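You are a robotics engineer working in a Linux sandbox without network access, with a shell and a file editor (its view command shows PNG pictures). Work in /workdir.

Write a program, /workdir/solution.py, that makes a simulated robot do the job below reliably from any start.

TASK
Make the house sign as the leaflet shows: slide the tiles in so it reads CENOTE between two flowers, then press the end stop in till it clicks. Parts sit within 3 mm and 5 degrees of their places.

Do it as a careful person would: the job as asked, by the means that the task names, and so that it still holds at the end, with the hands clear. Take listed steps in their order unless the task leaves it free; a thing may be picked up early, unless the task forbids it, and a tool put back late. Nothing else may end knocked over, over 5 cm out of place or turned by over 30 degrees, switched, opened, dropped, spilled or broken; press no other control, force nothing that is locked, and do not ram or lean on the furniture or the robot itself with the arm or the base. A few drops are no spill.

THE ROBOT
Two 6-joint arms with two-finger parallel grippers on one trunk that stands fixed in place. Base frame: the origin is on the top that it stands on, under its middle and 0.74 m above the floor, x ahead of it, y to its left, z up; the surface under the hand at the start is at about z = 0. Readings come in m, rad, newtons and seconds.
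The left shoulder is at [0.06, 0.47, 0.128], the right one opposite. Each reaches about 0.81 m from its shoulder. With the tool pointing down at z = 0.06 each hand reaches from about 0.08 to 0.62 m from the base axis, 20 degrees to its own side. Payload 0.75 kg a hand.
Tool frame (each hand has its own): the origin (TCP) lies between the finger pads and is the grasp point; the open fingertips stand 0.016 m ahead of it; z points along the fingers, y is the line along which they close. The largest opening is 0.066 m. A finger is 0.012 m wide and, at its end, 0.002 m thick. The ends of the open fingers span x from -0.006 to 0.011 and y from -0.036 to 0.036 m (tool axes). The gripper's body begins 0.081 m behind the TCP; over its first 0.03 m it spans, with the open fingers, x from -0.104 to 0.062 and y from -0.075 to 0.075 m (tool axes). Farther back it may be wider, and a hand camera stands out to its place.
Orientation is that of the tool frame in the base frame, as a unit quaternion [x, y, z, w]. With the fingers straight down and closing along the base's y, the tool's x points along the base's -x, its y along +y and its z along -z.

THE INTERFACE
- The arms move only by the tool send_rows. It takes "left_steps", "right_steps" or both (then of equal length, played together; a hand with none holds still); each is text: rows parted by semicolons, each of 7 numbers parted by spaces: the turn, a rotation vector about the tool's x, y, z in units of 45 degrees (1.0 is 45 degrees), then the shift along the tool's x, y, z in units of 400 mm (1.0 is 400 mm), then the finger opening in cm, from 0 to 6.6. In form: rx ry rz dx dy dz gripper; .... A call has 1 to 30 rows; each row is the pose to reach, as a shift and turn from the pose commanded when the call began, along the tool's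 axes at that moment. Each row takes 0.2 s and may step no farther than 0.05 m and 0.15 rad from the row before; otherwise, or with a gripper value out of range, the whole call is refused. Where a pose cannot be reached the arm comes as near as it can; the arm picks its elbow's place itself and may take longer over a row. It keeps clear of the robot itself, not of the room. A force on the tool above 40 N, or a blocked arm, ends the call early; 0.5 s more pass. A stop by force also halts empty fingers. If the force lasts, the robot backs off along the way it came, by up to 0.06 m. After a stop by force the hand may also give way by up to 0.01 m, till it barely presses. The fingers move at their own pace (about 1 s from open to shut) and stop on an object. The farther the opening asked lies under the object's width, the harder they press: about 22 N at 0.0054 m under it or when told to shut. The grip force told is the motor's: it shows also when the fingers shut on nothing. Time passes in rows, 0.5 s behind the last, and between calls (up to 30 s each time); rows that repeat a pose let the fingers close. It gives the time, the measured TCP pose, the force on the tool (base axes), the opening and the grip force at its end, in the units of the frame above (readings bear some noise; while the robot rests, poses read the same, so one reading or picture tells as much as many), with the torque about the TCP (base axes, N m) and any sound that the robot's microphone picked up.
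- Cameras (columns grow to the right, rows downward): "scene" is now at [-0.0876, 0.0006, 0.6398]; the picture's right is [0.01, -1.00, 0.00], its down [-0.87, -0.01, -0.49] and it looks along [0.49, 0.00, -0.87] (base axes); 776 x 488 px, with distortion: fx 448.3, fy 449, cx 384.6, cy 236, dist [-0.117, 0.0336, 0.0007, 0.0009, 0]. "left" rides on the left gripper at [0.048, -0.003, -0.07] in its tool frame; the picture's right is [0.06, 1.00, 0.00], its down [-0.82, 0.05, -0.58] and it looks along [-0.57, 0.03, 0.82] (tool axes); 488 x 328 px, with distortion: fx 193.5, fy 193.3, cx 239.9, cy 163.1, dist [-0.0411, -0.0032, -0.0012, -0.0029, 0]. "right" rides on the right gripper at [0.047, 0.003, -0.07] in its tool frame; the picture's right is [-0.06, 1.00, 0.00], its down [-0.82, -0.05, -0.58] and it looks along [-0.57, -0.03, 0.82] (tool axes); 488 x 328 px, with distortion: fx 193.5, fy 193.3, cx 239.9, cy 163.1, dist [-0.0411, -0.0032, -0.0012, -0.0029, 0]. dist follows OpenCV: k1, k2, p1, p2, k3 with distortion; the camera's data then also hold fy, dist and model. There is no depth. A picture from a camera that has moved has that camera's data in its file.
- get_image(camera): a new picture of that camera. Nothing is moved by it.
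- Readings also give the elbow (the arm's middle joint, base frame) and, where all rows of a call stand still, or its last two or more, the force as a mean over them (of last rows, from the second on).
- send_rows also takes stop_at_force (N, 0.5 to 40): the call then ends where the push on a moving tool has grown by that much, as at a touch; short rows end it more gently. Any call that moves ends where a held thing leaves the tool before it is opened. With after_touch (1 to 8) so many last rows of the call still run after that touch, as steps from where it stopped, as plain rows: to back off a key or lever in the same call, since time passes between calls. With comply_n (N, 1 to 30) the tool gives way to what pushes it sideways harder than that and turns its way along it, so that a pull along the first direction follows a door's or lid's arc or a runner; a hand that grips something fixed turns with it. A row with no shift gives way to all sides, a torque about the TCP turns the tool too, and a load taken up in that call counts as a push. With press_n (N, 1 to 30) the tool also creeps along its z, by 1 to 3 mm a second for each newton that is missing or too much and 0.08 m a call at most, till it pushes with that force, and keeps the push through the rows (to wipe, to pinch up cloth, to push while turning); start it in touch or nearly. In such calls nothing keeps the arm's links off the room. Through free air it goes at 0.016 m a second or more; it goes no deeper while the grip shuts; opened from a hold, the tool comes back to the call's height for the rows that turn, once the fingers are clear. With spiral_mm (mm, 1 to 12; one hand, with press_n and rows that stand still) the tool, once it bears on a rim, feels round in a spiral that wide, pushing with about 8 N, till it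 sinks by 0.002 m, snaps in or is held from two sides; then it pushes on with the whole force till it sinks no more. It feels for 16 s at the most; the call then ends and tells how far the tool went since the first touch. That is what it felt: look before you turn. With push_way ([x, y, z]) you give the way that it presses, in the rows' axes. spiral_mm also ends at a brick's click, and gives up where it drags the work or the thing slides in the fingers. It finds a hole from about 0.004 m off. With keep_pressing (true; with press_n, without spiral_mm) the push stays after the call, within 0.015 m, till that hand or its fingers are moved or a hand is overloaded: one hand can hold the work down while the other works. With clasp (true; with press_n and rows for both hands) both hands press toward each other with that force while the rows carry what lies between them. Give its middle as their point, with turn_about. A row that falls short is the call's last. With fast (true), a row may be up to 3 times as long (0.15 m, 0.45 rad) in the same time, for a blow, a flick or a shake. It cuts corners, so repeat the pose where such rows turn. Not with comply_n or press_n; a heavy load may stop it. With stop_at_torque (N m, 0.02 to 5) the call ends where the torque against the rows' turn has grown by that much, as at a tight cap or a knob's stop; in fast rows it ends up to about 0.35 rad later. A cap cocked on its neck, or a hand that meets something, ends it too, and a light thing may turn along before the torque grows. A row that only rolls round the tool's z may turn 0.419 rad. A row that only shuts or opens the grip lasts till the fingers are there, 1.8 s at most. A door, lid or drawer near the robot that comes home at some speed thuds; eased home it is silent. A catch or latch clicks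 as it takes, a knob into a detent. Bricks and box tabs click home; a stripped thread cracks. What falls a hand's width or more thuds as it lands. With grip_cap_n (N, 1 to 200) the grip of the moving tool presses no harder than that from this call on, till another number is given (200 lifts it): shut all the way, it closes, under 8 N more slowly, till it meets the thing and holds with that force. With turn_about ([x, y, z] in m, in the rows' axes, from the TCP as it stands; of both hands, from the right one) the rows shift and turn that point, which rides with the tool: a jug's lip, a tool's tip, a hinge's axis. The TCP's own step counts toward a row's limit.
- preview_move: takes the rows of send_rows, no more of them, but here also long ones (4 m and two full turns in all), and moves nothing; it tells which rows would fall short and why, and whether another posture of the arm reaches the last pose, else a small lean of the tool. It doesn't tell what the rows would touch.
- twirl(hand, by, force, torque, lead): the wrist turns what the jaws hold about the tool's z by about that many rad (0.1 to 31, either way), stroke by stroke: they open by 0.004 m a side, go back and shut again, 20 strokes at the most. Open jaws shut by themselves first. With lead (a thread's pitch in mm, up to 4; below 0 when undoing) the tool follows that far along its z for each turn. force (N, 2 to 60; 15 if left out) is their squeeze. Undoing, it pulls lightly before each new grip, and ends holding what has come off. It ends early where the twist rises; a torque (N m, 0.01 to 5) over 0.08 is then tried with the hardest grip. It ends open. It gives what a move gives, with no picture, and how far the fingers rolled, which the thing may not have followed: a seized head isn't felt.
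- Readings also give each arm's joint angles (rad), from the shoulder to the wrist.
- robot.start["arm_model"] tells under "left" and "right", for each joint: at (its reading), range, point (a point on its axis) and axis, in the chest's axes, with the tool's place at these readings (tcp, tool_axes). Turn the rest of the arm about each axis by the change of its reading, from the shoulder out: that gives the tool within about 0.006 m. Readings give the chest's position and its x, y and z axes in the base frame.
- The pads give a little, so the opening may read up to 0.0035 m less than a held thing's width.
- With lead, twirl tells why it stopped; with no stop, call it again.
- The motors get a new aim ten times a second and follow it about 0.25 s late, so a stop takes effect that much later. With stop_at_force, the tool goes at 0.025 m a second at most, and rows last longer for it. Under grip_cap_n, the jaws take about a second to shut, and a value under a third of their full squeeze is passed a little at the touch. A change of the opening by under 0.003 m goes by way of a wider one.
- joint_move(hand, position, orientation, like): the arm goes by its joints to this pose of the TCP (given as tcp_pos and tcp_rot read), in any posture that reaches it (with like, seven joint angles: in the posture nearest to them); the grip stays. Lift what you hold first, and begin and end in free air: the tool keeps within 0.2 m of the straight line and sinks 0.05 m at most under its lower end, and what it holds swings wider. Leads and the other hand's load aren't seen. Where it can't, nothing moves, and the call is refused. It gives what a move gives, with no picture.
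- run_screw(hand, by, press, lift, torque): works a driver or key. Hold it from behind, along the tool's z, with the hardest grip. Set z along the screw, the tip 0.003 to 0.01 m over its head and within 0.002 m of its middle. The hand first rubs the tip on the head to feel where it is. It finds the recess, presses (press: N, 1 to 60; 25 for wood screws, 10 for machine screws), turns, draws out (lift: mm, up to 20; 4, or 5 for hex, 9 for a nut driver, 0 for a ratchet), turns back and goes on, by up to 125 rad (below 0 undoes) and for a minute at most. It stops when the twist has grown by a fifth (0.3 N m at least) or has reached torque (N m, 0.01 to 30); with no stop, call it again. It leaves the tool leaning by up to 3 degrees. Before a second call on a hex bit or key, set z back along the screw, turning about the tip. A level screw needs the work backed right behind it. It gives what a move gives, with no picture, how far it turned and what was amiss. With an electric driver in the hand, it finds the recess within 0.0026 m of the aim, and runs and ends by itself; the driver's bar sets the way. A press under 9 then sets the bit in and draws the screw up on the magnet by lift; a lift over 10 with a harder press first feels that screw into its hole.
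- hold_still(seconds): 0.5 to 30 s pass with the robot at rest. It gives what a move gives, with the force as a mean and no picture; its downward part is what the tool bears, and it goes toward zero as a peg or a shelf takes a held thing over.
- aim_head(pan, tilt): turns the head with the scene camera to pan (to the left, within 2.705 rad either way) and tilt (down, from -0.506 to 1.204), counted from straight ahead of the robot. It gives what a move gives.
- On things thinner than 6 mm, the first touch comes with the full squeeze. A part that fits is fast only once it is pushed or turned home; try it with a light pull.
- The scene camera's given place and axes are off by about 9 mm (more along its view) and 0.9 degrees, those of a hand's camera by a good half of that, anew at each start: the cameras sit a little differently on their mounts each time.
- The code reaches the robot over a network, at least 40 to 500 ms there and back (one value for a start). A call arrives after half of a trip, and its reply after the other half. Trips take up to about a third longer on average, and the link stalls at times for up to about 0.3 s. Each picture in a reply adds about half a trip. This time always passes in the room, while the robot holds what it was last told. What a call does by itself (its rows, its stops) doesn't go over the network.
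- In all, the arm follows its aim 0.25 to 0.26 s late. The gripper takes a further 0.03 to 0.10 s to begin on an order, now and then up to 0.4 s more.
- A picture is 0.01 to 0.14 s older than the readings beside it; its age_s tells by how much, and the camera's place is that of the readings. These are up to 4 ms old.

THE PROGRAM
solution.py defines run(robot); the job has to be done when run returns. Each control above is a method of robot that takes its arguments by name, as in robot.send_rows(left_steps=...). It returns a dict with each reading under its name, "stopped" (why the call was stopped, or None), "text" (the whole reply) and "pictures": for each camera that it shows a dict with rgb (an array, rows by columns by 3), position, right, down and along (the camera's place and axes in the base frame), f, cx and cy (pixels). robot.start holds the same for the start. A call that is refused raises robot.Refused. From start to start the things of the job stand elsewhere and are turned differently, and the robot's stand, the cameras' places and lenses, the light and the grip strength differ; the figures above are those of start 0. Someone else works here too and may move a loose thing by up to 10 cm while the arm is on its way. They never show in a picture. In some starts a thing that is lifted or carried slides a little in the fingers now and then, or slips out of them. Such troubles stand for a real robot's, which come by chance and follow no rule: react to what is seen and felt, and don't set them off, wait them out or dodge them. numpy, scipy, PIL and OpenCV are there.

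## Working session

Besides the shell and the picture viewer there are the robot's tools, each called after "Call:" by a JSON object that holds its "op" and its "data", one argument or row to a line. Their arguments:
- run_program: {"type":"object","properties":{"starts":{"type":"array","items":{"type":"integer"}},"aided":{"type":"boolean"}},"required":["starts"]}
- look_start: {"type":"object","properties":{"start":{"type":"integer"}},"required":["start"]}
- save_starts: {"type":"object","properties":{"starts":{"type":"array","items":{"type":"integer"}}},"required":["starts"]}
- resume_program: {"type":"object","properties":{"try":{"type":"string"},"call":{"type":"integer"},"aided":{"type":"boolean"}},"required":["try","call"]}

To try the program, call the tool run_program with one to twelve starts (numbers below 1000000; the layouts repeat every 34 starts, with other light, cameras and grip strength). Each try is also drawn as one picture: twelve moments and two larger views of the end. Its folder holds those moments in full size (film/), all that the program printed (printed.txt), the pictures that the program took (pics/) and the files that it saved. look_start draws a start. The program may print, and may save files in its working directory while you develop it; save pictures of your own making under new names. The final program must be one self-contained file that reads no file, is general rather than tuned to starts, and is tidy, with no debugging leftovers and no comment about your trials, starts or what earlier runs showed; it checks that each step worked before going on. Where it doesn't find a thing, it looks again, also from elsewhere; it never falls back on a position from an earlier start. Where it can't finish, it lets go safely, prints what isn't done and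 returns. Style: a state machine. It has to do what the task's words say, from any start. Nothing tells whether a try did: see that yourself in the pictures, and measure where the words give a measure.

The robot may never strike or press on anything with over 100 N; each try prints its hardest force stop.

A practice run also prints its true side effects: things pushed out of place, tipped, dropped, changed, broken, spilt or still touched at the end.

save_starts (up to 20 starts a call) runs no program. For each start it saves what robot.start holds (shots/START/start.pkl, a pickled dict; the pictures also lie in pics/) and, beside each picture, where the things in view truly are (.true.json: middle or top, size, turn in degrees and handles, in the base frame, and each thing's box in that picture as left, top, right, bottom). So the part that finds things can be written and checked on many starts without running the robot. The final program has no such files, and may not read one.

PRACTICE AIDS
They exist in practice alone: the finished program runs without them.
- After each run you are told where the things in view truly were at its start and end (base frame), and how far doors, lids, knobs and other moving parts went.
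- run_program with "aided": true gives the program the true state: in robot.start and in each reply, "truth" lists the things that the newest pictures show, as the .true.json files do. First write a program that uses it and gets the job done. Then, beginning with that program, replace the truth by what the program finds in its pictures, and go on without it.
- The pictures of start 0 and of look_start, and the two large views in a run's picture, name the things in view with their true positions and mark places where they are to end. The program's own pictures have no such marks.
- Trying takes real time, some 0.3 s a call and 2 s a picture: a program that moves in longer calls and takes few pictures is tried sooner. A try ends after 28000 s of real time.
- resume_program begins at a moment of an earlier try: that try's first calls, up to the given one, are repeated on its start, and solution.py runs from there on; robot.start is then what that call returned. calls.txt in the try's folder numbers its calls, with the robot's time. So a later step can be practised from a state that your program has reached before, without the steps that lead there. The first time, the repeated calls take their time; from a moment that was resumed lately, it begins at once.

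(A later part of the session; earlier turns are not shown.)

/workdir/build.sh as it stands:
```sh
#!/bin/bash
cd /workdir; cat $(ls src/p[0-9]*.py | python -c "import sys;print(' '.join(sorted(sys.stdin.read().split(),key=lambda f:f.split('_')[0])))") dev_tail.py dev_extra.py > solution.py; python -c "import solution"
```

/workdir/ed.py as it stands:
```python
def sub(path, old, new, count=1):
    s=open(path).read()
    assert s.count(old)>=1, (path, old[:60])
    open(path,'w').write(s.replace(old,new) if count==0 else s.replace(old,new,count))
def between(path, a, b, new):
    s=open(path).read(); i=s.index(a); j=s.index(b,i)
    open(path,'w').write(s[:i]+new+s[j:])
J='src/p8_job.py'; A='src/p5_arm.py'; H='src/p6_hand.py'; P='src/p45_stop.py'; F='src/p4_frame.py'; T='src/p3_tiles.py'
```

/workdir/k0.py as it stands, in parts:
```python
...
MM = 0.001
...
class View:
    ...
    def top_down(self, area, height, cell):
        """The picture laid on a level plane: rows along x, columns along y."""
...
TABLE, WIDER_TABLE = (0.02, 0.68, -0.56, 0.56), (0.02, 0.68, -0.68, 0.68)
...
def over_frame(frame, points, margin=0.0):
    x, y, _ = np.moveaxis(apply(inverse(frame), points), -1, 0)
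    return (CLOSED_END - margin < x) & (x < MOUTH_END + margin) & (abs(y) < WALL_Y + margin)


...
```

```bash
cd /workdir && sed -n 290,560p src/p8_job.py
```

```text
            return False
        self.hold[:3, 3] = apply(inverse(hand.tool), self.part.pose[:3, 3]) * (1, 0, 1)
        hand.grip(width - SQUEEZE)
        note("gripped", hand.opening / MM, hand.reply[hand.side + "_gripper_force"])  # DEV
        self.check_grip()
        self.loose.remove(self.part)
        self.holding = True
        return True

    def has_grip(self):
        return -6 * MM < self.hand.opening - self.part.width(self.hold) < 3 * MM

    def check_grip(self):
        if not self.has_grip():
            raise Trouble("the fingers do not hold the part")

    def carry(self, place):
        """Carries the held part low over the table to a place."""
        hand = self.hand
        goal, load = place @ inverse(self.hold), apply(self.hold, self.part.corners())
        hang = max(apply(tool, TIP)[2] - apply(tool, load)[:, 2].min() for tool in (hand.tool, goal))
        hand.travel(goal, self.height_over(hand.tool, goal) + hang + 12 * MM, [load])
        self.check_grip()

    def let_go(self, play=PLAY):
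        self.hand.grip(self.part.width(self.hold) + play)
        self.holding = False
        self.part.pose = self.hand.tool @ self.hold
        self.loose.append(self.part)

    def set_down(self, place, height, landmark=None):
        """Lowers the held tile onto a place of the frame, from a last look at that height, and lets go.

        Gives the frame as last seen.
        """
        hand = self.hand
        # With no tile to go by, a look from the camera's side takes in the nearer rail.
        aside = (self.frame @ place @ inverse(self.hold))[:2, 0] * (0 if landmark else 10 * MM)
        self.carry(shift(*aside, 28 * MM) @ self.frame @ place)
        frame = self.spot_frame(self.look_past_part(), landmark)
        hand.move(raised(frame @ place, height) @ inverse(self.hold))
        first = frame  # DEV
        frame = refined_frame(self.look_past_part(), frame)
        note("refined", step_between(first, frame) / U6)  # DEV
        hand.settle(raised(frame @ place, height) @ inverse(self.hold), 0.5 * MM, 2 * MM)
        note("above", step_between(frame @ place, hand.tool @ self.hold) / U6)  # DEV
        hand.lower(frame @ place @ inverse(self.hold), TOUCHDOWN)
        note("down", step_between(frame @ place, hand.tool @ self.hold) / U6, hand.upthrust)  # DEV
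        self.let_go(LOOSE_PLAY)
        self.look_past_part()
        self.part.pose = hand.tool @ self.hold
        note("laid", step_between(frame @ place, self.part.pose) / U6, "tip", apply(inverse(frame) @ hand.tool, TIP) / MM)  # DEV
        return frame

    def shove(self, end):
        """Takes the fingertips along the channel to an end, clear of its floor and the slot, and draws them out."""
        hand, start = self.hand, self.hand.tool
        x, y, _ = apply(inverse(self.frame) @ start, TIP)
        rise = self.part.pose[2, 3] - 3.5 * MM - tip_height(start)
        for share in np.linspace(0, 1, 2 + int(abs(end - x) / (28 * MM))):
            goal = pose(self.frame[:3, :3] @ (share * (end - x), -y, rise - share * MM)) @ start
            hand.move(goal, speed=0.3)
            lag = (apply(hand.tool, TIP) - apply(goal, TIP)) @ self.frame[:3, 0]
            height = tip_height(hand.tool) - tip_height(goal)  # DEV
            note("shove", share, lag / MM, height / MM, hand.reply[hand.side + "_force"])  # DEV
            if share == 1 or lag > 7 * MM:
                break
            hand.settle(goal, np.inf, 1.1 * MM, 5)
            note("settled", (tip_height(hand.tool) - tip_height(goal)) / MM)  # DEV
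            if tip_height(hand.tool) < tip_height(goal) - 2 * MM:
                break
        back = pose(self.frame[:3, 0] * 2 * MM) @ hand.tool
        hand.move(back, raised(back, 20 * MM), pose(self.frame[:3, 0] * 20 * MM) @ raised(back, 50 * MM))

    def move_frame(self, start, end):
        """Sets the parted fingertips down near the frame's closed end and takes them along the frame's length."""
        ways = [(hand, *(downward(apply(self.frame, (CLOSED_END + x, 0, 3 * MM)), yaw_of(self.frame) + turned) @ pose(-TIP)
                         for x in (start, end))) for hand in self.hands for turned in (0, np.pi)]
        hand, first, last = min(ways, key=lambda way: way[0].strain(*way[1:]) + self.whim())
        if not np.isfinite(hand.strain(first, last)):
            raise Trouble("the frame's closed end is out of reach")
        hand.asked_opening = 45 * MM
        self.go(hand, raised(first, 25 * MM))
        hand.lower(first, (5 * MM, 0))
        hand.move(last, speed=0.25)
        note("moved frame", step_between(last, hand.tool) / U6, hand.reply[hand.side + "_force"])  # DEV
        back = pose(np.sign(start - end) * 8 * MM * self.frame[:3, 0]) @ hand.tool
        hand.move(back, raised(back, 30 * MM))

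    # -- planning

    def whim(self):
        """A random cost that grows with each failure, so that what went wrong is not tried the same way again."""
        return 0.3 * (self.troubles + max(0, self.fetches - 4)) * self.chance.random()

    def cells(self, places):
        """The row and column of the room's grid that each place lies in."""
        points = self.room[0]
        cells = np.round((places - points[0, 0])[..., :2] / (points[1, 0, 0] - points[0, 0, 0]))
        return np.moveaxis(np.clip(cells, 0, np.array(points.shape[:2]) - 1).astype(np.int32), -1, 0)

    def room_at(self, places):
        return self.room[1][tuple(self.cells(places))]

    def room_beside(self, part):
        """For each point of the room's grid, how far it lies from anything that stands higher than a part's underside."""
        points, room = self.room
        heights = np.where(over_frame(self.frame, points), frame_heights(self.frame, points, self.count),
                           (RACK_FACE - TILE_THICKNESS) * (room == 0))
        for other in self.loose:
            if other is not part:
                cv2.fillConvexPoly(heights, cv2.convexHull(self.cells(other.outline())[::-1].T.copy()), other.top()[2, 3])
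        return (points[1, 0, 0] - points[0, 0, 0]) * ndimage.distance_transform_edt(heights < part.outline()[:, 2].min() + 3 * MM)

    def way_out(self, tool):
        """The shift that gives the part most room round it, with least in its way, when the tool draws it along."""
        room, top = self.room_beside(self.part), self.part.top()
        corners = 0.85 * self.part.outline() + 0.15 * top[:3, 3]
        body = (corners[:, None] + corners).reshape(-1, 3) / 2
        beside = np.array([apply(top @ spin(z=quarter * np.pi / 2), (28 * MM, 0, 0)) for quarter in range(4)])

        def cost(way):
            crowding = np.mean(room[tuple(self.cells(body + np.linspace(0.2, 1, 5)[:, None, None] * way))] == 0)
            ease = np.log(np.minimum(room[tuple(self.cells(beside + way))], 30 * MM) + 4 * MM).sum()
            return (15 * crowding - ease + 10 * np.linalg.norm(way) + 3 * abs(top[0, 3] + way[0] - 0.3)
                    + self.hand.strain(pose(1.2 * way) @ tool) + 0.3 * self.whim())

        return min((about(2, turned * DEG)[:, 0] * length * MM for turned in range(0, 360, 15) for length in (25, 50, 75)), key=cost)

    def best_hold(self, hand, tile, places):
        """The easiest way for a hand to take a tile and bring it to these places, as (cost, hold)."""
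        options = []
        for flip, pitch in itertools.product((0, 1), np.arange(-32, 33, 8) * DEG):
            hold = tile_hold(flip, pitch)
            grasp, goals = tile @ inverse(hold), [place @ inverse(hold) for place in places]
            strain = hand.strain(grasp, grasp @ shift(z=-LOOK_HEIGHT), *goals, *(raised(goal, 30 * MM) for goal in goals),
                                 raised(goals[0], 30 * MM) @ shift(x=10 * MM))
            roll = abs(hand.joints_for(grasp)[5]) + abs(hand.joints_for(grasp)[5] - hand.joints_for(goals[0])[5])
            slant = 4 * abs(pitch) + 15 * max(0, pitch - 12 * DEG) + 2 * np.linalg.norm(lean_and_heading(grasp)[0])
            options.append((strain + slant + 0.15 * roll + self.whim(), hold))
        return min(options, key=lambda option: option[0])

    def mouth_strain(self, frame):
        """How hard it is to put tiles into a frame that lies so."""
        mouth = [frame @ shift(x, 0, TILE_THICKNESS) for x in (LAY_X, SLID_X)]
        return min(self.best_hold(hand, mouth[0], mouth)[0] for hand in self.hands)

    def plan_tile(self, tile):
        """The easiest way to the mouth, as (cost, hold, hand, the place on the lips where it is gripped anew)."""
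        mouth = [self.in_channel(LAY_X), self.in_channel(SLID_X)]
        options = [(*self.best_hold(hand, tile.pose, mouth), hand, None) for hand in self.hands]
        if min(option[0] for option in options) > 4:
            spots = sorted(np.arange(CLOSED_END + 0.04, -0.06, 0.04), key=lambda x: abs(self.in_channel(x)[1, 3]))[:4]
            for x, way in itertools.product(spots, (0, np.pi)):
                relay = shift(x, 0, LIP_TOP + TILE_THICKNESS) @ spin(z=way)
                ahead = 3 + min(self.best_hold(hand, self.frame @ relay, mouth)[0] for hand in self.hands)
                for hand in self.hands:
                    cost, hold = self.best_hold(hand, tile.pose, [self.frame @ relay])
                    options.append((cost + ahead, hold, hand, relay))
        return min(options, key=lambda option: option[0])

    def stop_strain(self, hand, tool):
        """What it costs to have the hand at a pose with the stop, where it may lean far over toward the table."""
        lean = np.arccos(np.clip(-tool[2, 2], -1, 1))
        if lean > 53 * DEG or abs(tool[2, 1]) > 0.3:
            return np.inf
        body = apply(tool, HAND_POINTS[HAND_POINTS[:, 2] < -0.05])
        above = (body[:, 2] - (FLOOR + LIP_TOP) * (self.room_at(body) < 20 * MM)).min()
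        if above < 4 * MM:
            return np.inf
        return (hand.strain(tool, tool @ shift(z=-LOOK_HEIGHT)) + 2 * lean + 200 * max(0, 20 * MM - above)
                + 0.1 * abs(hand.joints_for(tool)[5]) + self.whim())

    def plan_stop(self, stop):
        """The first leg of the easiest way into the slot, as (hold, hand, place): the slot, or the table to grip it anew.

        Gives None where there is no way.
        """
        points, room = self.room
        ease = np.minimum(room, 0.06) - (room < 0.03)
        spots = [points.reshape(-1, 3)[np.argmax(ease - 0.15 * np.linalg.norm((points - near)[..., :2] * weight, axis=2))]
                 for near, weight in (((0.3, 0, 0), (1, 3)), ((0.3, stop[1, 3], 0), (2, 0.5)))]
        rests = [flat_pose(*spot[:2], 0, yaw) @ attitude
                 for spot, yaw, attitude in itertools.product(spots, np.arange(0, 360, 30) * DEG, (STANDING, LYING))]
        places = [stop, self.frame @ SEATED, self.frame @ SEATED @ spin(z=np.pi)] + rests
        grips = list(itertools.product(self.hands, range(4), np.arange(-180, 180, 10) * DEG))
        costs = np.array([[self.stop_strain(hand, place @ inverse(stop_hold(quarter, pitch))) for place in places]
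                          for hand, quarter, pitch in grips])
        over_slot = self.frame @ BEFORE_SLOT @ inverse(self.frame)
        costs[:, 1:3] += [[np.inf if quarter % 2 or abs(pitch) > 35 * DEG else
                           hand.strain(over_slot @ seat @ inverse(stop_hold(quarter, pitch))) for seat in places[1:3]]
                          for hand, quarter, pitch in grips]
        ahead = np.r_[np.inf, 0, 0, np.full(len(rests), np.inf)]
        for _ in range(3):
            ahead[3:] = 4 + (costs + (costs + ahead).min(1)[:, None]).min(0)[3:]
        totals = costs[:, :1] + costs + ahead + [gap(stop, place) for place in places]
        if not np.isfinite(totals.min()):
            return None
        grip, place = np.unravel_index(totals.argmin(), totals.shape)
        hand, quarter, pitch = grips[grip]
        note("plan stop", totals.min(), hand.side, quarter, pitch / DEG, place, step_between(np.eye(4), places[place]) / U6)  # DEV
        return stop_hold(quarter, pitch), hand, places[place]

    def count_fetch(self):
        self.fetches += 1
        if self.fetches > MOST_FETCHES:
            raise Trouble(f"'{self.wanted()}' does not get to its place")

    # -- states: getting ready

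    def prepare(self):
        for hand in sorted(self.hands, key=lambda hand: -abs(hand.tool[1, 3])):
            hand.anchor()
            hand.find_mount()
            hand.move(hand.home)
        return self.calibrate

    def calibrate(self):
        """Each hand looks at the tiles from several poses, which ties the arms and the cameras together."""
        for pan in (0.0, -0.3, 0.3):
            scene = self.overview(pan)
            self.loose = [Part(kind, place) for kind, place, _ in find_tiles(scene, sorted(set(SIGN)), TABLE)]
            if len(self.loose) > 3:
                break
        else:
            raise Trouble("the tiles are not in sight")
        self.note_leaflet(scene)
        looks = [(None, None, {number: inverse(scene.pose) @ tile.pose for number, tile in enumerate(self.loose)})]
        for hand in self.hands:
            side = np.sign(hand.home[1, 3])
            reach = {tile: gap(tile.pose, pose(hand.links.shoulder)) for tile in self.loose}
            near, far = (min(reach, key=lambda tile: abs(reach[tile] - best)) for best in (0.3, 0.52))
            for tile, heading, pitch in ((far, 0, 10), (far, -80, 0), (near, -80, 0), (near, 10, -10)):
                goal = downward((*tile.pose[:2, 3], 0.1), side * heading * DEG, pitch * DEG) @ shift(x=0.01)
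                while (hand.clearance(goal) < 0.04 or hand.leeway(goal) < 0.15) and goal[0, 3] > 0.25:
                    goal = shift(-0.01) @ goal
                self.go(hand, goal)
                view = hand.look()
                seen = {number: self.spot_tile(view, other, 0.045) for number, other in enumerate(self.loose)
                        if gap(other.pose, goal) < 0.13}
                looks.append((hand, hand.q, {number: inverse(view.pose) @ place for number, place in seen.items() if place is not None}))
        offsets, self.correction, places = calibrate(scene.pose, [tile.pose for tile in self.loose], looks)
        note("offsets", [o / DEG for o in offsets.values()], self.correction / U6)  # DEV
        for hand in self.hands:
            hand.offsets = offsets[hand]
            hand.take(hand.reply)
        return self.survey

    def survey(self):
        """Finds everything anew."""
        for hand in self.hands:
            self.park(hand)
        for pan in (0.0, -0.3, 0.3):
            view = self.overview(pan)
            found = find_tiles(view, sorted(set(SIGN)), TABLE)
            frame = find_frame(view, [place for _, place, _ in found], self.frame)
            if frame is not None:
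                break
        else:
            raise Trouble("the frame is not in sight")
        self.note_leaflet(view)
        self.frame = frame
        self.loose = self.loose_tiles(view, found)
        stop = find_stop(view, frame, TABLE)
        if stop is not None:
            self.loose.append(Part(STOP, stop))
        self.room = find_room(view, frame, [part.outline() for part in self.loose])
        note("survey", self.count, step_between(np.eye(4), self.frame) / U6, *("\n%s %s" % (t.kind, step_between(np.eye(4), t.pose) / U6) for t in self.loose))  # DEV
        return self.choose

    def wanted(self):
```

```bash
cd /workdir && cat src/p4_frame.py src/p1_base.py; grep -n "def find_room" -A40 src/*.py | head -80
```

```text
# ---------------------------------------------------------------- the frame and the leaflet
# The frame's pose is that of the slot's middle in its floor: x toward the mouth, y toward the scrolls.

TABLE, WIDER_TABLE = (0.02, 0.68, -0.56, 0.56), (0.02, 0.68, -0.68, 0.68)
FLOOR, PLATE = 10 * MM, 1.5 * MM
SLOT_X, SLOT_Y = 2.9 * MM, 15.1 * MM
LIP_END, LIP_TOP, LIP_THICKNESS, LIP_Y, RAIL_Y = -9.8 * MM, 10.5 * MM, 1 * MM, 42.9 * MM, 52.2 * MM
MOUTH_END, WALL_TOP, WALL_Y = 56.4 * MM, 4.1 * MM, 54.0 * MM
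CLOSED_END = -397.4 * MM
LEAFLET_WIDTH, LEAFLET_HEIGHT, LEAFLET_LEAN = 0.42, 0.265, 20 * DEG


def warmth(rgb):
    """High on wood, low on iron and paper."""
    return np.log((rgb[..., 0] + 8) / (rgb[..., 2] + 8))


def over_frame(frame, points, margin=0.0):
    x, y, _ = np.moveaxis(apply(inverse(frame), points), -1, 0)
    return (CLOSED_END - margin < x) & (x < MOUTH_END + margin) & (abs(y) < WALL_Y + margin)


def frame_heights(frame, points, tiles):
    """How high the frame stands at these points, with so many tiles just inside its lips."""
    x, y, _ = np.moveaxis(apply(inverse(frame), points), -1, 0)
    under_lips = x < LIP_END
    return FLOOR + np.select([under_lips & ((abs(y) > LIP_Y) | (x < CLOSED_END + 6 * MM)), abs(y) > TILE_LENGTH / 2,
                              under_lips & (x > LIP_END - tiles * TILE_WIDTH)], [LIP_TOP, WALL_TOP, TILE_THICKNESS])


def frame_outline(eye):
    corners = [(-SLOT_X, SLOT_Y, 0), (SLOT_X, SLOT_Y, 0), (SLOT_X, -SLOT_Y, 0), (-SLOT_X, -SLOT_Y, 0)]
    edges = [(a, b, "slot") for a, b in zip(corners, corners[1:] + corners[:1])]
    for side in (1, -1):
        lip, wall = (LIP_TOP, WALL_TOP) if side * eye[1] < RAIL_Y else (-PLATE, -PLATE)
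        edges += [(*pair[::side], "rim") for pair in (
            [(CLOSED_END, side * RAIL_Y, lip), (LIP_END, side * RAIL_Y, lip)],
            [(LIP_END + 6 * MM, side * RAIL_Y, wall), (MOUTH_END, side * WALL_Y, wall)])]
        inner = LIP_TOP - LIP_THICKNESS * (side * eye[1] < LIP_Y)
        edges.append(((CLOSED_END + 0.015, side * LIP_Y, inner), (LIP_END, side * LIP_Y, inner), "lip"))
    mouth, closed = 0 if eye[0] < MOUTH_END else -PLATE, LIP_TOP if eye[0] > CLOSED_END else -PLATE
    return edges + [((MOUTH_END, 0.05, mouth), (MOUTH_END, -0.05, mouth), "end"),
                    ((CLOSED_END, -0.05, closed), (CLOSED_END, 0.05, closed), "end")]


def fit_frame(view, guess, spread, reaches, near):
    iron = -20 * warmth(view.rgb)
    images = {"rim": iron, "end": iron, "slot": -2.5 * np.sqrt(view.rgb.mean(2))}
    if near:
        images["lip"] = 1.5 * np.sqrt(view.rgb)
    return fit_outline(view, guess, frame_outline, images, spread, reaches)


def refined_frame(view, frame):
    return levelled(fit_frame(view, frame, [0.5 * MM] * 3 + [0.2 * DEG] * 3, (4, 2, 2), True)[0])


def hide_lips(view, frame):
    for side in (1, -1):
        for x in np.arange(CLOSED_END, LIP_END - 0.01, (LIP_END - CLOSED_END) / 8):
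            corners = itertools.product((x, x + (LIP_END - CLOSED_END) / 8), (side * LIP_Y, side * RAIL_Y), (TILE_THICKNESS, LIP_TOP))
            hide(view, apply(frame, list(corners)), 1)


def find_frame(view, tiles, before):
    """The frame in a picture of the whole table, or None. It is taken to point the way it did before."""
    spread = (0.02, 0.02, MM, DEG / 2, DEG / 2, 3 * DEG)
    if before is not None:
        frame, shares = fit_frame(view, flat_pose(*before[:2, 3], FLOOR, yaw_of(before)), spread, (5, 3, 2), False)
        if shares["rim"][1] > 0.65 and shares["end"][1] > 0.4 and gap(frame, before) < 8 * MM:
            return levelled(frame)
    points, colours, clear = view.top_down(TABLE, FLOOR, 4 * MM)
    warm = warmth(colours)
    other = np.clip(np.abs(warm - np.median(warm[clear])) / 0.3, 0, 1) * clear
    iron = other * (colours.mean(2) < 1.3 * np.median(colours[clear].mean(1)))
    for tile in tiles:
        iron[(abs(apply(inverse(tile), points)[..., :2]) < (TILE_WIDTH / 2, TILE_LENGTH / 2)).all(-1)] = 0.6
    half = (MOUTH_END - CLOSED_END) / 2

    def shape(x, y):
        return contrast((abs(x) < half) & (abs(y) < RAIL_Y), (abs(x) < half + 0.015) & (abs(y) < RAIL_Y + 0.015))

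    for image in (iron, other):
        middle = best_match(points, image, shape, np.arange(0, 180, 3) * DEG)[1]
        guesses = [middle @ spin(z=way) @ shift(half - MOUTH_END + along) for way in (0, np.pi) for along in (0, -0.015, 0.015)]
        fits = [fit_frame(view, guess, spread, (8, 5, 3, 2), False) for guess in guesses
                if before is None or guess[:2, 0] @ before[:2, 0] > 0]
        frame, shares = max(fits, key=lambda fit: sum(share for _, share in fit[1].values()))
        if shares["rim"][1] > 0.6 and shares["end"][1] > 0.25 and (before is not None or shares["slot"][1] > 0.4):
            return levelled(frame)
    return None


def find_leaflet(view):
    """The middle of the leaflet's front foot, x toward its back, or None."""
    points, colours, clear = view.top_down((0.3, 0.7, *TABLE[2:]), 0, 4 * MM)
    table = np.median(view.top_down(TABLE, 0, 0.01)[1], (0, 1))
    paper = clear & (warmth(colours) < warmth(table) - 0.25) & (colours.mean(2) > 1.1 * table.mean())

    def shape(x, y):
        return contrast((x > 0) & (x < 0.03) & (abs(y) < LEAFLET_WIDTH / 2),
                        (x > -0.015) & (x < 0.03) & (abs(y) < LEAFLET_WIDTH / 2 + 0.03))

    score, leaflet = best_match(points, paper, shape, np.arange(-30, 31, 1.5) * DEG)
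    return leaflet if score > 0.35 else None
"""Makes the house sign: slides the tiles into the frame so that it reads CENOTE between two flowers,
then presses the end stop in till it clicks.

From the top down: poses and pictures, finders for the fingers and for each thing of the job, control of
the soft arms, and the job itself as a state machine. Lengths are in metres and angles in radians.
"""

import contextlib
import functools
import itertools
from dataclasses import dataclass

import cv2
import numpy as np
from scipy import ndimage
from scipy.spatial.transform import Rotation

MM = 0.001
DEG = np.pi / 180
UP = np.array([0.0, 0.0, 1.0])


# ---------------------------------------------------------------- poses (4 x 4)

def turn(vector):
    """Rotation matrix of a rotation vector."""
    return cv2.Rodrigues(np.asarray(vector, float))[0]


def turn_vector(matrix):
    return Rotation.from_matrix(matrix[:3, :3]).as_rotvec()


def pose(position=(0, 0, 0), rotation=None):
    result = np.eye(4)
    result[:3, 3] = position
    if rotation is not None:
        result[:3, :3] = rotation
    return result


def flat_pose(x, y, z, yaw):
    return pose((x, y, z), turn((0, 0, yaw)))


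def shift(x=0.0, y=0.0, z=0.0):
    return pose((x, y, z))


def spin(x=0.0, y=0.0, z=0.0):
    return pose(rotation=turn((x, y, z)))


def inverse(t):
    return pose(-t[:3, :3].T @ t[:3, 3], t[:3, :3].T)


def apply(t, points):
    return np.asarray(points) @ t[:3, :3].T + t[:3, 3]


def nudged(t, step):
    """The pose after a small step (shift, turn) along its own axes."""
    return t @ pose(step[:3], turn(step[3:]))


def step_between(a, b):
    relative = inverse(a) @ b
    return np.r_[relative[:3, 3], turn_vector(relative)]


def yaw_of(t):
    return np.arctan2(t[1, 0], t[0, 0])


def tilt_of(t):
    return np.arccos(np.clip(t[2, 2], -1, 1))


def levelled(t):
    return flat_pose(*t[:3, 3], yaw_of(t))


def wrapped(angle, period=2 * np.pi):
    return (angle + period / 2) % period - period / 2


def gap(a, b):
    """Level distance between two poses."""
    return np.linalg.norm(a[:2, 3] - b[:2, 3])


# ---------------------------------------------------------------- pictures

class View:
    """A picture with its lens and the camera's pose in the base frame."""

    def __init__(self, picture):
        self.rgb = np.asarray(picture["rgb"], np.float32)
        axes = np.array([picture["right"], picture["down"], picture["along"]]).T
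        self.pose = pose(picture["position"], Rotation.from_matrix(axes).as_matrix())
        self.lens = np.array([[picture["f"], 0, picture["cx"]],
                              [0, picture.get("fy", picture["f"]), picture["cy"]], [0, 0, 1.0]])
        self.distortion = np.array(picture.get("dist", np.zeros(5)), float)
        self.clear = np.zeros(self.rgb.shape[:2], np.float32)
        self.clear[2:-2, 2:-2] = 1

    def project(self, points):
        local = (np.asarray(points) - self.pose[:3, 3]) @ self.pose[:3, :3]
        depth = np.maximum(local[..., 2], 1e-4)
        x, y = local[..., 0] / depth, local[..., 1] / depth
        k1, k2, p1, p2, k3 = self.distortion
        r = x * x + y * y
        near = np.minimum(r, 4.0)
        gain = 1 + near * (k1 + near * (k2 + near * k3))
        u = x * gain + 2 * p1 * x * y + p2 * (near + 2 * x * x)
        v = y * gain + p1 * (near + 2 * y * y) + 2 * p2 * x * y
        pixels = np.stack([u * self.lens[0, 0] + self.lens[0, 2], v * self.lens[1, 1] + self.lens[1, 2]], -1)
        return np.where((r < 6)[..., None], pixels, -1e3)

    def on_level(self, point, height):
        """Where the line of sight through a point meets a level plane."""
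        eye = self.pose[:3, 3]
        return eye + (point - eye) * (height - eye[2]) / (point[2] - eye[2])

    def pixel_size(self, point):
        """Metres that a pixel covers at a point."""
        return max((point - self.pose[:3, 3]) @ self.pose[:3, 2], 0.02) / self.lens[0, 0]

    def sample(self, points, image=None):
        """Colours at a grid of points, and whether each is in plain view."""
        pixels = self.project(points).astype(np.float32)
        values = cv2.remap(self.rgb if image is None else image, pixels, None, cv2.INTER_LINEAR)
        return values, cv2.remap(self.clear, pixels, None, cv2.INTER_LINEAR) > 0.99

    def top_down(self, area, height, cell):
        """The picture laid on a level plane: rows along x, columns along y."""
        x0, x1, y0, y1 = area
        x, y = np.meshgrid(np.arange(x0, x1, cell), np.arange(y0, y1, cell), indexing="ij")
        points = np.stack([x, y, np.full_like(x, height)], -1)
        smoothing = 0.4 * cell / self.pixel_size(points.mean((0, 1)))
        return (points, *self.sample(points, blurred(self.rgb, smoothing)))


def blurred(image, sigma):
    return cv2.GaussianBlur(image, (0, 0), sigma) if sigma > 0.25 else image


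def blurred_within(image, mask, sigma):
    mask = mask.astype(np.float32)
    return blurred(image * mask, sigma) / np.maximum(blurred(mask, sigma), 1e-3)


def peaks(score, count, spacing):
    """Indices of the highest local maxima."""
    found = np.argwhere((score == ndimage.maximum_filter(score, spacing)) & (score > 0))
    return [tuple(k) for k in found[np.argsort(-score[tuple(found.T)])[:count]]]

src/p45_stop.py:109:def find_room(view, frame, loose):
src/p45_stop.py-110-    """A grid of points on the table, and how far each lies from anything on it but the loose parts with these corners."""
src/p45_stop.py-111-    points, colours, clear = view.top_down(TABLE, 5 * MM, 4 * MM)
src/p45_stop.py-112-    warm, light = ndimage.median_filter(warmth(colours), 3), np.log(colours.mean(2) + 8)
src/p45_stop.py-113-    taken = (abs(warm - np.median(warm[clear])) > 0.15) | (light - ndimage.median_filter(light, 25) > 0.2)
src/p45_stop.py-114-    for corners in loose:
src/p45_stop.py-115-        hide(view, corners, 2)
src/p45_stop.py-116-    taken = ~clear | (taken & view.top_down(TABLE, 5 * MM, 4 * MM)[2])
src/p45_stop.py-117-    return points, 4 * MM * ndimage.distance_transform_edt(~taken & ~over_frame(frame, points))
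```

```bash
cd /workdir && cat > e49.py <<'EOF'
from ed import *
sub(P, '''    taken = ~clear | (taken & view.top_down(TABLE, 5 * MM, 4 * MM)[2])
    return points, 4 * MM * ndimage.distance_transform_edt(~taken & ~over_frame(frame, points))''',
'''    shown, framed = view.top_down(TABLE, 5 * MM, 4 * MM)[2], over_frame(frame, points)
    # The rack's rails run along y, and go on behind a part that hides a stretch of them.
    rails = ndimage.binary_closing(taken & shown & ~over_frame(frame, points, 10 * MM), np.ones((1, 41)))
    return points, 4 * MM * ndimage.distance_transform_edt(clear & ~np.where(shown, taken, rails) & ~framed)''')
EOF
python3 e49.py && ./build.sh && cp solution.py k0.py && python3 t50.py 031_start112:128:2 031_start112:540:6 031_start118:86:1 028_start52071:149:3
```

```text
E [ 460.63 -334.36   18.23] way [-25.   0.   0.] 0.0s
* [ 463.9  -171.31   15.34] way [-64.95 -37.5    0.  ] 0.0s
O [448.64 -73.94  18.68] way [-25.   0.   0.] 0.0s
E [391.64  43.97  15.46] way [ -0. -25.   0.] 0.0s
T [459.38 171.22  17.25] way [ 43.3 -25.    0. ] 0.0s
N [445.84 241.7   20.7 ] way [-21.65  12.5    0.  ] 0.0s
end stop [ 362.16 -388.84    7.  ] way [ 21.65 -12.5    0.  ] 0.0s
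* [ 463.72 -171.3    15.55] way [-64.95  37.5    0.  ] 0.0s
E [393.53  -8.09   9.91] way [-19.41 -72.44   0.  ] 0.0s
end stop [ 361.93 -388.74    6.98] way [ -0. -50.   0.] 0.0s
N [304.7  256.46   9.21] way [-6.47 24.15  0.  ] 0.0s
T [396.7  131.43  19.21] way [-25.   0.   0.] 0.0s
E [403.08 -70.42  18.94] way [-17.68  17.68   0.  ] 0.0s
O [ 398.95 -137.54   19.36] way [-24.15  -6.47   0.  ] 0.0s
* [ 398.27 -227.07   17.63] way [-25.   0.   0.] 0.0s
C [ 153.7  -291.21   20.49] way [ 53.03 -53.03   0.  ] 0.0s
E [ 400.27 -387.91   13.47] way [ -0. -75.   0.] 0.0s
end stop [ 286.61 -333.94   19.01] way [12.5  21.65  0.  ] 0.0s
T [355.89 207.53  17.73] way [-19.41  72.44   0.  ] 0.0s
N [216.91 222.51  25.2 ] way [35.36 35.36  0.  ] 0.0s
E [352.16  38.82  16.2 ] way [-53.03  53.03   0.  ] 0.0s
O [355.99 -57.1   20.38] way [-24.15   6.47   0.  ] 0.0s
* [ 358.57 -131.23   18.27] way [-21.65 -12.5    0.  ] 0.0s
end stop [ 321.64 -362.57    6.99] way [-21.65 -12.5    0.  ] 0.0s
```

View /workdir/v/m.png

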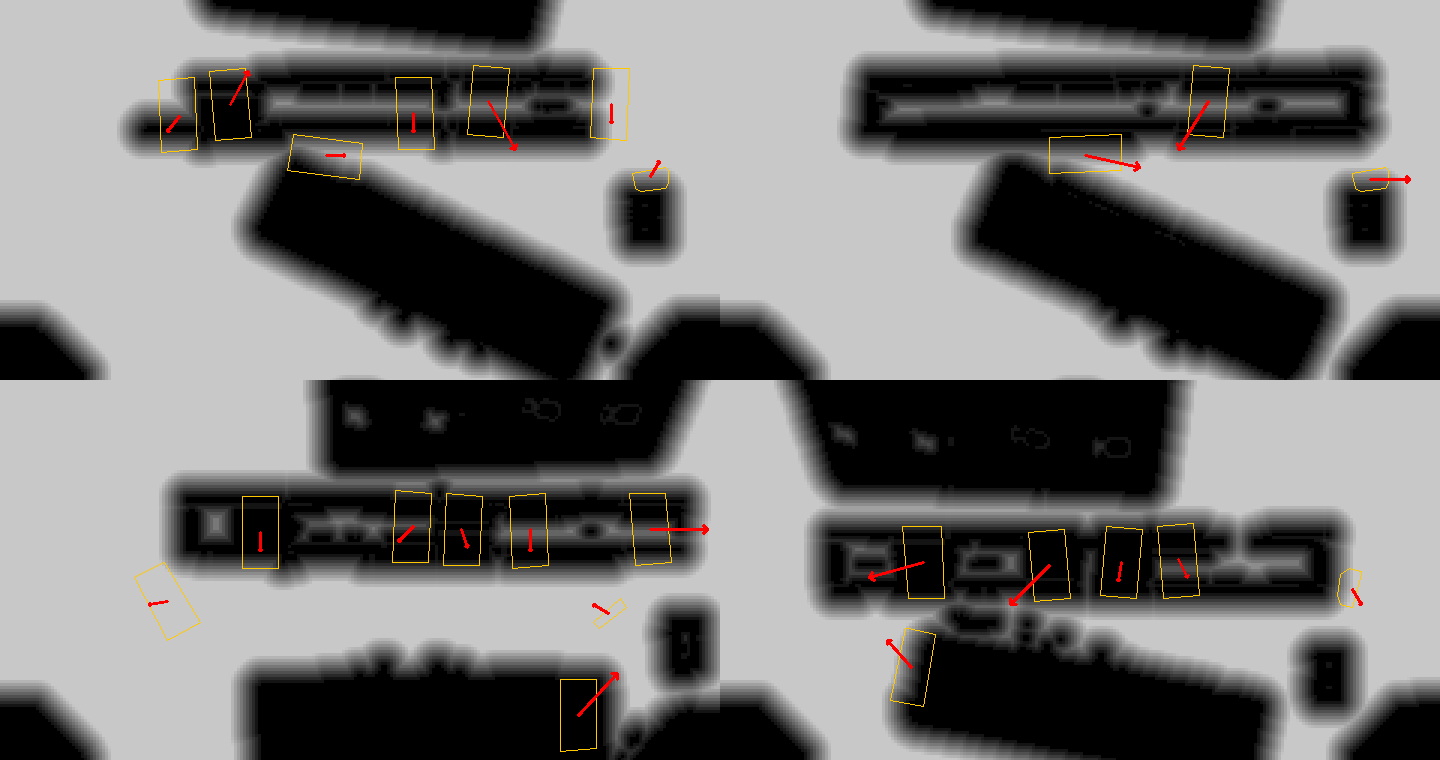

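Call:
{"op": "resume_program", "data": {
  "try": "031_start112",
  "call": 348,
  "aided": true
}}

```text
start 112: the program ran to its end; ended at 1095 s after 196 calls; force stops 0; side effects: none; picture: runs/032_start112/film.png
truly, at the start (base frame, m): iron sign frame middle [0.224, -0.091, 0.01], turned 64.0 degrees; flower tile middle [0.458, -0.174, 0.016], turned -96.0 degrees; letter tile middle [0.447, 0.057, 0.016], turned -88.0 degrees; letter tile middle [0.455, -0.337, 0.016], turned 86.0 degrees; letter tile middle [0.449, 0.239, 0.016], turned -88.0 degrees; letter tile middle [0.447, -0.077, 0.016], turned -90.0 degrees; letter tile middle [0.459, 0.167, 0.016], turned 94.0 degrees; letter tile middle [0.455, -0.01, 0.016], turned -90.0 degrees; flower tile middle [0.458, -0.266, 0.016], turned -92.0 degrees; end stop middle [0.355, -0.391, 0.007], turned 158.0 degrees; leaflet middle [0.667, -0.031, 0.133], turned -97.0 degrees
truly, at the end (base frame, m): iron sign frame middle [0.215, -0.087, 0.01], turned 68.0 degrees; flower tile middle [0.458, -0.174, 0.016], turned -96.0 degrees; letter tile middle [0.184, -0.199, 0.014], turned 68.0 degrees; letter tile middle [0.202, -0.154, 0.014], turned 68.0 degrees; letter tile middle [0.22, -0.11, 0.014], turned 68.0 degrees; letter tile middle [0.238, -0.065, 0.014], turned 68.0 degrees; letter tile middle [0.256, -0.021, 0.014], turned 68.0 degrees; letter tile middle [0.276, 0.031, 0.014], turned 68.0 degrees; flower tile middle [0.166, -0.243, 0.014], turned 68.0 degrees; end stop middle [0.355, -0.391, 0.007], turned 158.0 degrees
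lay_tile: the frame is not where it was
Not done: the tiles * and the end stop are not in the frame.
```

```bash
cd /workdir && cut -c1-220 runs/032_start112/notes.txt | grep -v "^$" | sed -n 1,200p
```

```text
[0] == prepare 0 None None
[7] right mount 0.97 [-11.04  -3.4    6.94   0.45  -0.03  -0.27]
[15] left mount 0.94 [-6.71  4.7   7.52  0.39 -0.15 -0.37]
[16] == calibrate 0 None 730.90
[16] == survey 6 None 730.90
[19] in line * -275.67 -1.55 True False
[19] in line C -227.68 -1.69 True False
[19] in line E -179.61 -1.33 True False
[19] in line * -140.93 -235.79 False False
[19] in line N -131.90 -0.69 True False
[19] in line O -83.91 -0.44 True False
[19] in line T -28.49 0.67 True False
[19] in line E 13.40 -87.36 False False
[19] survey 6 [309.31  58.88  10.93   0.     0.    64.3 ] 
* [ 463.59 -171.28   15.62    0.21   -0.42  -95.76] 
E [396.79  33.25  15.13  -0.53  18.95   0.42] 
end stop [ 361.98 -388.92    6.98   -7.45   89.72    7.77]
[19] == choose 6 None 733.70
[19] == fetch_tile 6 None 733.70
[19] plan E 2.50 left [ 0. -8.  0.] False
[21] spot E 0.94 1.00 [-0.03 -0.58 -0.47  1.87  1.23  0.46]
[22] stage 25 [-0.36 -0.8   0.02] -3.60
[23] stage 16 [-0.35 -0.61  0.5 ] 2.20
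[24] stage 9 [ 1.72  0.68 -7.37] -3.00
[25] stage 9 [ 0.84  0.44 -6.17] 6.10
[27] == free_part 6 left 764.70
[34] dragged [ -6.47 -24.15   0.  ] [  2.71 -31.11  -6.04] 9.70
[36] == choose 6 left 783.10
[36] == fetch_tile 6 left 783.10
[36] plan E 3.73 left [  0. -24.   0.] False
[38] spot E 0.99 1.00 [ -4.27   6.53 -10.31  -0.36 -20.03  -0.45]
[38] == fetch_tile 6 left 786.30
[38] plan E 0.36 left [  -0.   -0. -180.] False
[41] spot E 0.99 1.00 [ 0.   -0.99  1.52  0.13  0.17  0.01]
[42] stage 25 [ 0.39 -0.63  1.37] 0.10
[43] stage 16 [ 1.45 -1.15  2.43] -0.80
[44] stage 9 [-1.24  1.27 -7.8 ] -2.20
[45] stage 9 [-1.19  0.65 -3.72] 5.80
[46] stage 4 [-1.34  0.68 -8.48] 2.10
[47] stage 4 [-1.26  0.59 -8.67] -1.30
[49] == free_part 6 left 806.20
[54] dragged [ 0. 25.  0.] [-2.65 21.55  0.44] 11.10
[56] == choose 6 left 821.50
[56] == fetch_tile 6 left 821.50
[56] plan E 0.26 left [  -0.   -0. -180.] False
[58] spot E 0.98 1.00 [-0.03  5.64 -0.34  0.08  0.3  -3.24]
[59] stage 25 [-0.09  0.14  1.  ] -3.00
[60] stage 16 [ 0.18  0.53 -2.02] -3.80
[61] stage 9 [-0.8   1.03 -3.92] 1.90
[62] stage 4 [-1.12  1.38 -8.9 ] -1.50
[63] stage 4 [-1.31  1.59 -8.8 ] 3.50
[65] == free_part 6 left 835.20
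[73] dragged [ -0. -25.   0.] [  8.27 -33.41   0.95] 10.10
[75] == choose 6 left 854.00
[75] == fetch_tile 6 left 854.00
[75] plan E 1.40 left [ -12.56    0.   -179.56] False
[77] spot E 0.98 1.00 [-3.44  3.78 -0.3  -0.33  0.2   3.91]
[78] stage 25 [-0.15 -0.78  1.74] -1.10
[79] stage 16 [ 1.25 -0.81  0.81] -3.70
[80] stage 9 [-1.14  1.44 -3.73] 6.00
[81] stage 4 [ -1.95   1.68 -10.31] -0.80
[82] stage 4 [-1.68  1.5  -8.53] 4.80
[84] == free_part 6 left 866.70
[92] dragged [ -6.47 -24.15   0.  ] [  3.6  -35.78   1.02] 8.30
[94] == choose 6 left 885.80
[94] == fetch_tile 6 left 885.80
[94] plan E 2.10 left [ -12.56    0.   -179.56] False
[96] spot E 0.99 1.00 [-4.86  3.75 -0.26 -0.31  0.13 -0.12]
[97] stage 25 [ 1.09 -0.11  5.06] 0.60
[98] stage 16 [-1.07  0.06 -1.6 ] 0.60
[99] stage 9 [ 0.34 -0.19 -4.66] -4.40
[100] stage 9 [-1.5   0.97 -4.19] 5.10
[102] == free_part 6 left 896.60
[111] dragged [-12.94 -48.3    0.  ] [ -8.59 -46.5   -0.05] 10.20
[113] == choose 6 right 922.50
[113] == fetch_tile 6 right 922.50
[113] plan E 3.66 left [  0. -24.   0.] False
[116] spot E 0.99 1.00 [-4.38 -7.24  0.12  1.4   0.71  0.41]
[117] stage 25 [ 0.65 -0.8  -0.9 ] 2.30
[118] stage 16 [-0.15 -0.37 -1.07] -2.40
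[119] stage 9 [-0.04 -0.79 -0.39] 0.60
[120] stage 4 [-0.28 -1.67 -1.66] -2.60
[121] stage 0 [ 0.67 -1.24 -2.28] -0.60
[121] grasp miss [ 0.67 -1.24 -1.78] -0.60
[122] grasp miss [ 0.67 -1.58 -1.33] -0.90
[123] grasp miss [ 1.08 -1.37 -1.48] -2.50
[126] gripped 47.00 27.90
[126] == lay_tile 6 left 946.20
[129] held 0.90 [ 0.14  0.74 -1.06 -2.25  0.17  0.53]
[129] landmark 0.70 [ 2.9  10.19  0.07  0.    0.    5.35]
[129] frame {'rim': (54, 0.0), 'end': (0, 0.0), 'slot': (5, 0.4), 'lip': (49, 0.29)} [ 2.81  3.8  -0.03  0.    0.01  0.37]
[129] TROUBLE the frame is not where it was
[129] == recover 6 left 957.60
[137] == survey 6 left 976.90
[139] in line * -276.41 -1.43 True False
[139] in line C -228.35 -1.52 True False
[139] in line E -180.28 -1.27 True False
[139] in line * -160.07 -247.12 False False
[139] in line N -132.53 -0.62 True False
[139] in line E -108.15 -132.02 False False
[139] in line O -84.55 -0.51 True False
[139] in line T -35.97 0.47 True False
[139] survey 6 [289.39  69.02  10.79   0.     0.    68.53] 
* [ 463.45 -171.23   15.77    0.16   -0.33  -95.76] 
E [379.77 -81.23   9.25   0.14   0.02   0.54] 
end stop [ 361.84 -388.71    7.     -6.47   89.7     6.67]
[139] == choose 6 left 982.30
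[139] == fetch_tile 6 left 982.30
[139] plan E 4.68 right [0. 0. 0.] True
[141] spot E 0.99 1.00 [ 1.8   0.64 -4.    0.39 -1.12 -0.22]
[142] stage 25 [ 1.03  0.78 -1.28] -3.40
[143] stage 16 [2.17 1.63 2.54] -4.60
[144] stage 9 [ 0.09 -0.23  0.46] 0.30
[145] stage 4 [-0.47  0.05  1.25] -2.10
[146] stage 0 [-0.49 -0.55 -2.45] 0.50
[146] grasp miss [-0.49 -0.55 -1.95] 0.50
[147] grasp miss [-0.49 -0.45 -1.95] 1.90
[148] grasp miss [-0.55 -0.47 -2.03] 0.60
[151] gripped 47.20 27.70
[151] == pass_tile 6 right 1018.10
[153] held 0.96 [ 0.08 -0.54  0.39  0.28 -0.83 -0.3 ]
[153] frame {'rim': (90, 0.97), 'end': (30, 1.0), 'slot': (32, 1.0), 'lip': (64, 0.77)} [ 1.75  0.24 -2.66  0.09  0.2   0.47]
[155] held 0.95 [-0.01  0.01 -0.01  0.03 -0.07  0.04]
[155] refined [-0.2  -0.25 -0.58  0.    0.   -0.11]
[157] above [0.13 0.11 6.63 0.04 0.1  0.06]
[160] down [ 0.87 -0.1  -0.45 -0.01 -0.26  0.02] 0.00
[163] held 0.97 [-0.02  0.05 -0.72  0.63 -0.4  -0.05]
[163] laid [ 1.07 -0.07 -0.98  0.62 -0.66 -0.02] tip [-76.45   0.96  11.81]
[164] == fetch_tile 6 right 1034.90
[164] plan E 0.52 left [0. 0. 0.] False
[169] spot E 0.99 1.00 [0.04 0.97 2.68 0.61 0.17 0.04]
[170] stage 25 [ 0.36 -0.03 -0.05] 0.10
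[171] stage 16 [ 0.23 -0.33 -1.78] -4.00
[172] stage 9 [ 0.41  0.19 -0.32] -1.60
[173] stage 4 [ 0.07 -0.27  0.56] -3.80
[174] stage 0 [ 0.11  0.11 -0.76] -3.00
[174] grasp miss [ 0.11  0.11 -0.26] -3.00
[175] gripped 47.10 27.60
[175] == lay_tile 6 left 1059.30
[177] held 0.92 [ 0.04  0.19  0.11  1.33 -0.36  0.04]
[177] landmark 0.99 [-6.33  0.84 -1.76  0.    0.   -0.61]
[177] frame {'rim': (49, 0.53), 'end': (1, 0.0), 'slot': (25, 0.44), 'lip': (27, 1.0)} [-1.44 -0.11  0.36  0.03 -0.02  0.5 ]
[179] held 0.93 [ 0.01 -0.03  0.07 -0.11  0.13 -0.  ]
[179] refined [-0.14  0.33  0.02  0.    0.    0.15]
[180] above [ 0.03 -0.32  8.51  0.08 -0.07  0.11]
[183] down [ 0.36 -0.26  0.87 -0.05  0.02 -0.01] 2.70
[186] held 0.94 [ 0.38  0.57 -1.52  1.69 -0.46  0.09]
[186] laid [ 0.47 -0.47 -0.35  1.4  -0.37 -0.03] tip [42.   -1.5   1.27]
[186] == slide_tile 6 left 1072.70
[187] shove 0.00 0.71 -1.94 [0.6, -2.3, -1.5]
[189] settled -0.16
[190] shove 0.33 2.00 0.49 [-1.4, 4.9, -1.9]
[190] settled 0.49
[191] shove 0.67 1.31 0.63 [-1.4, 4.5, -2.1]
[191] settled 0.63
[192] shove 1.00 2.01 1.17 [-1.5, 7.0, -2.2]
[193] == push_tile 6 left 1086.40
[194] frame {'rim': (128, 0.98), 'end': (31, 1.0), 'slot': (32, 1.0), 'lip': (95, 0.84)} [ 9.67 -0.1   0.91  0.14  0.01  0.37]
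[194] spot E 0.99 0.88 [ 1.96 -0.43 -0.3   1.09 -0.36  0.2 ]
[194] in channel [-38.71  -0.08  -1.22   1.09  -0.36  -0.17]
[194] == choose 7 left 1086.40
[194] == finish 7 left 1086.40
[196] == report 7 left 1095.00
```

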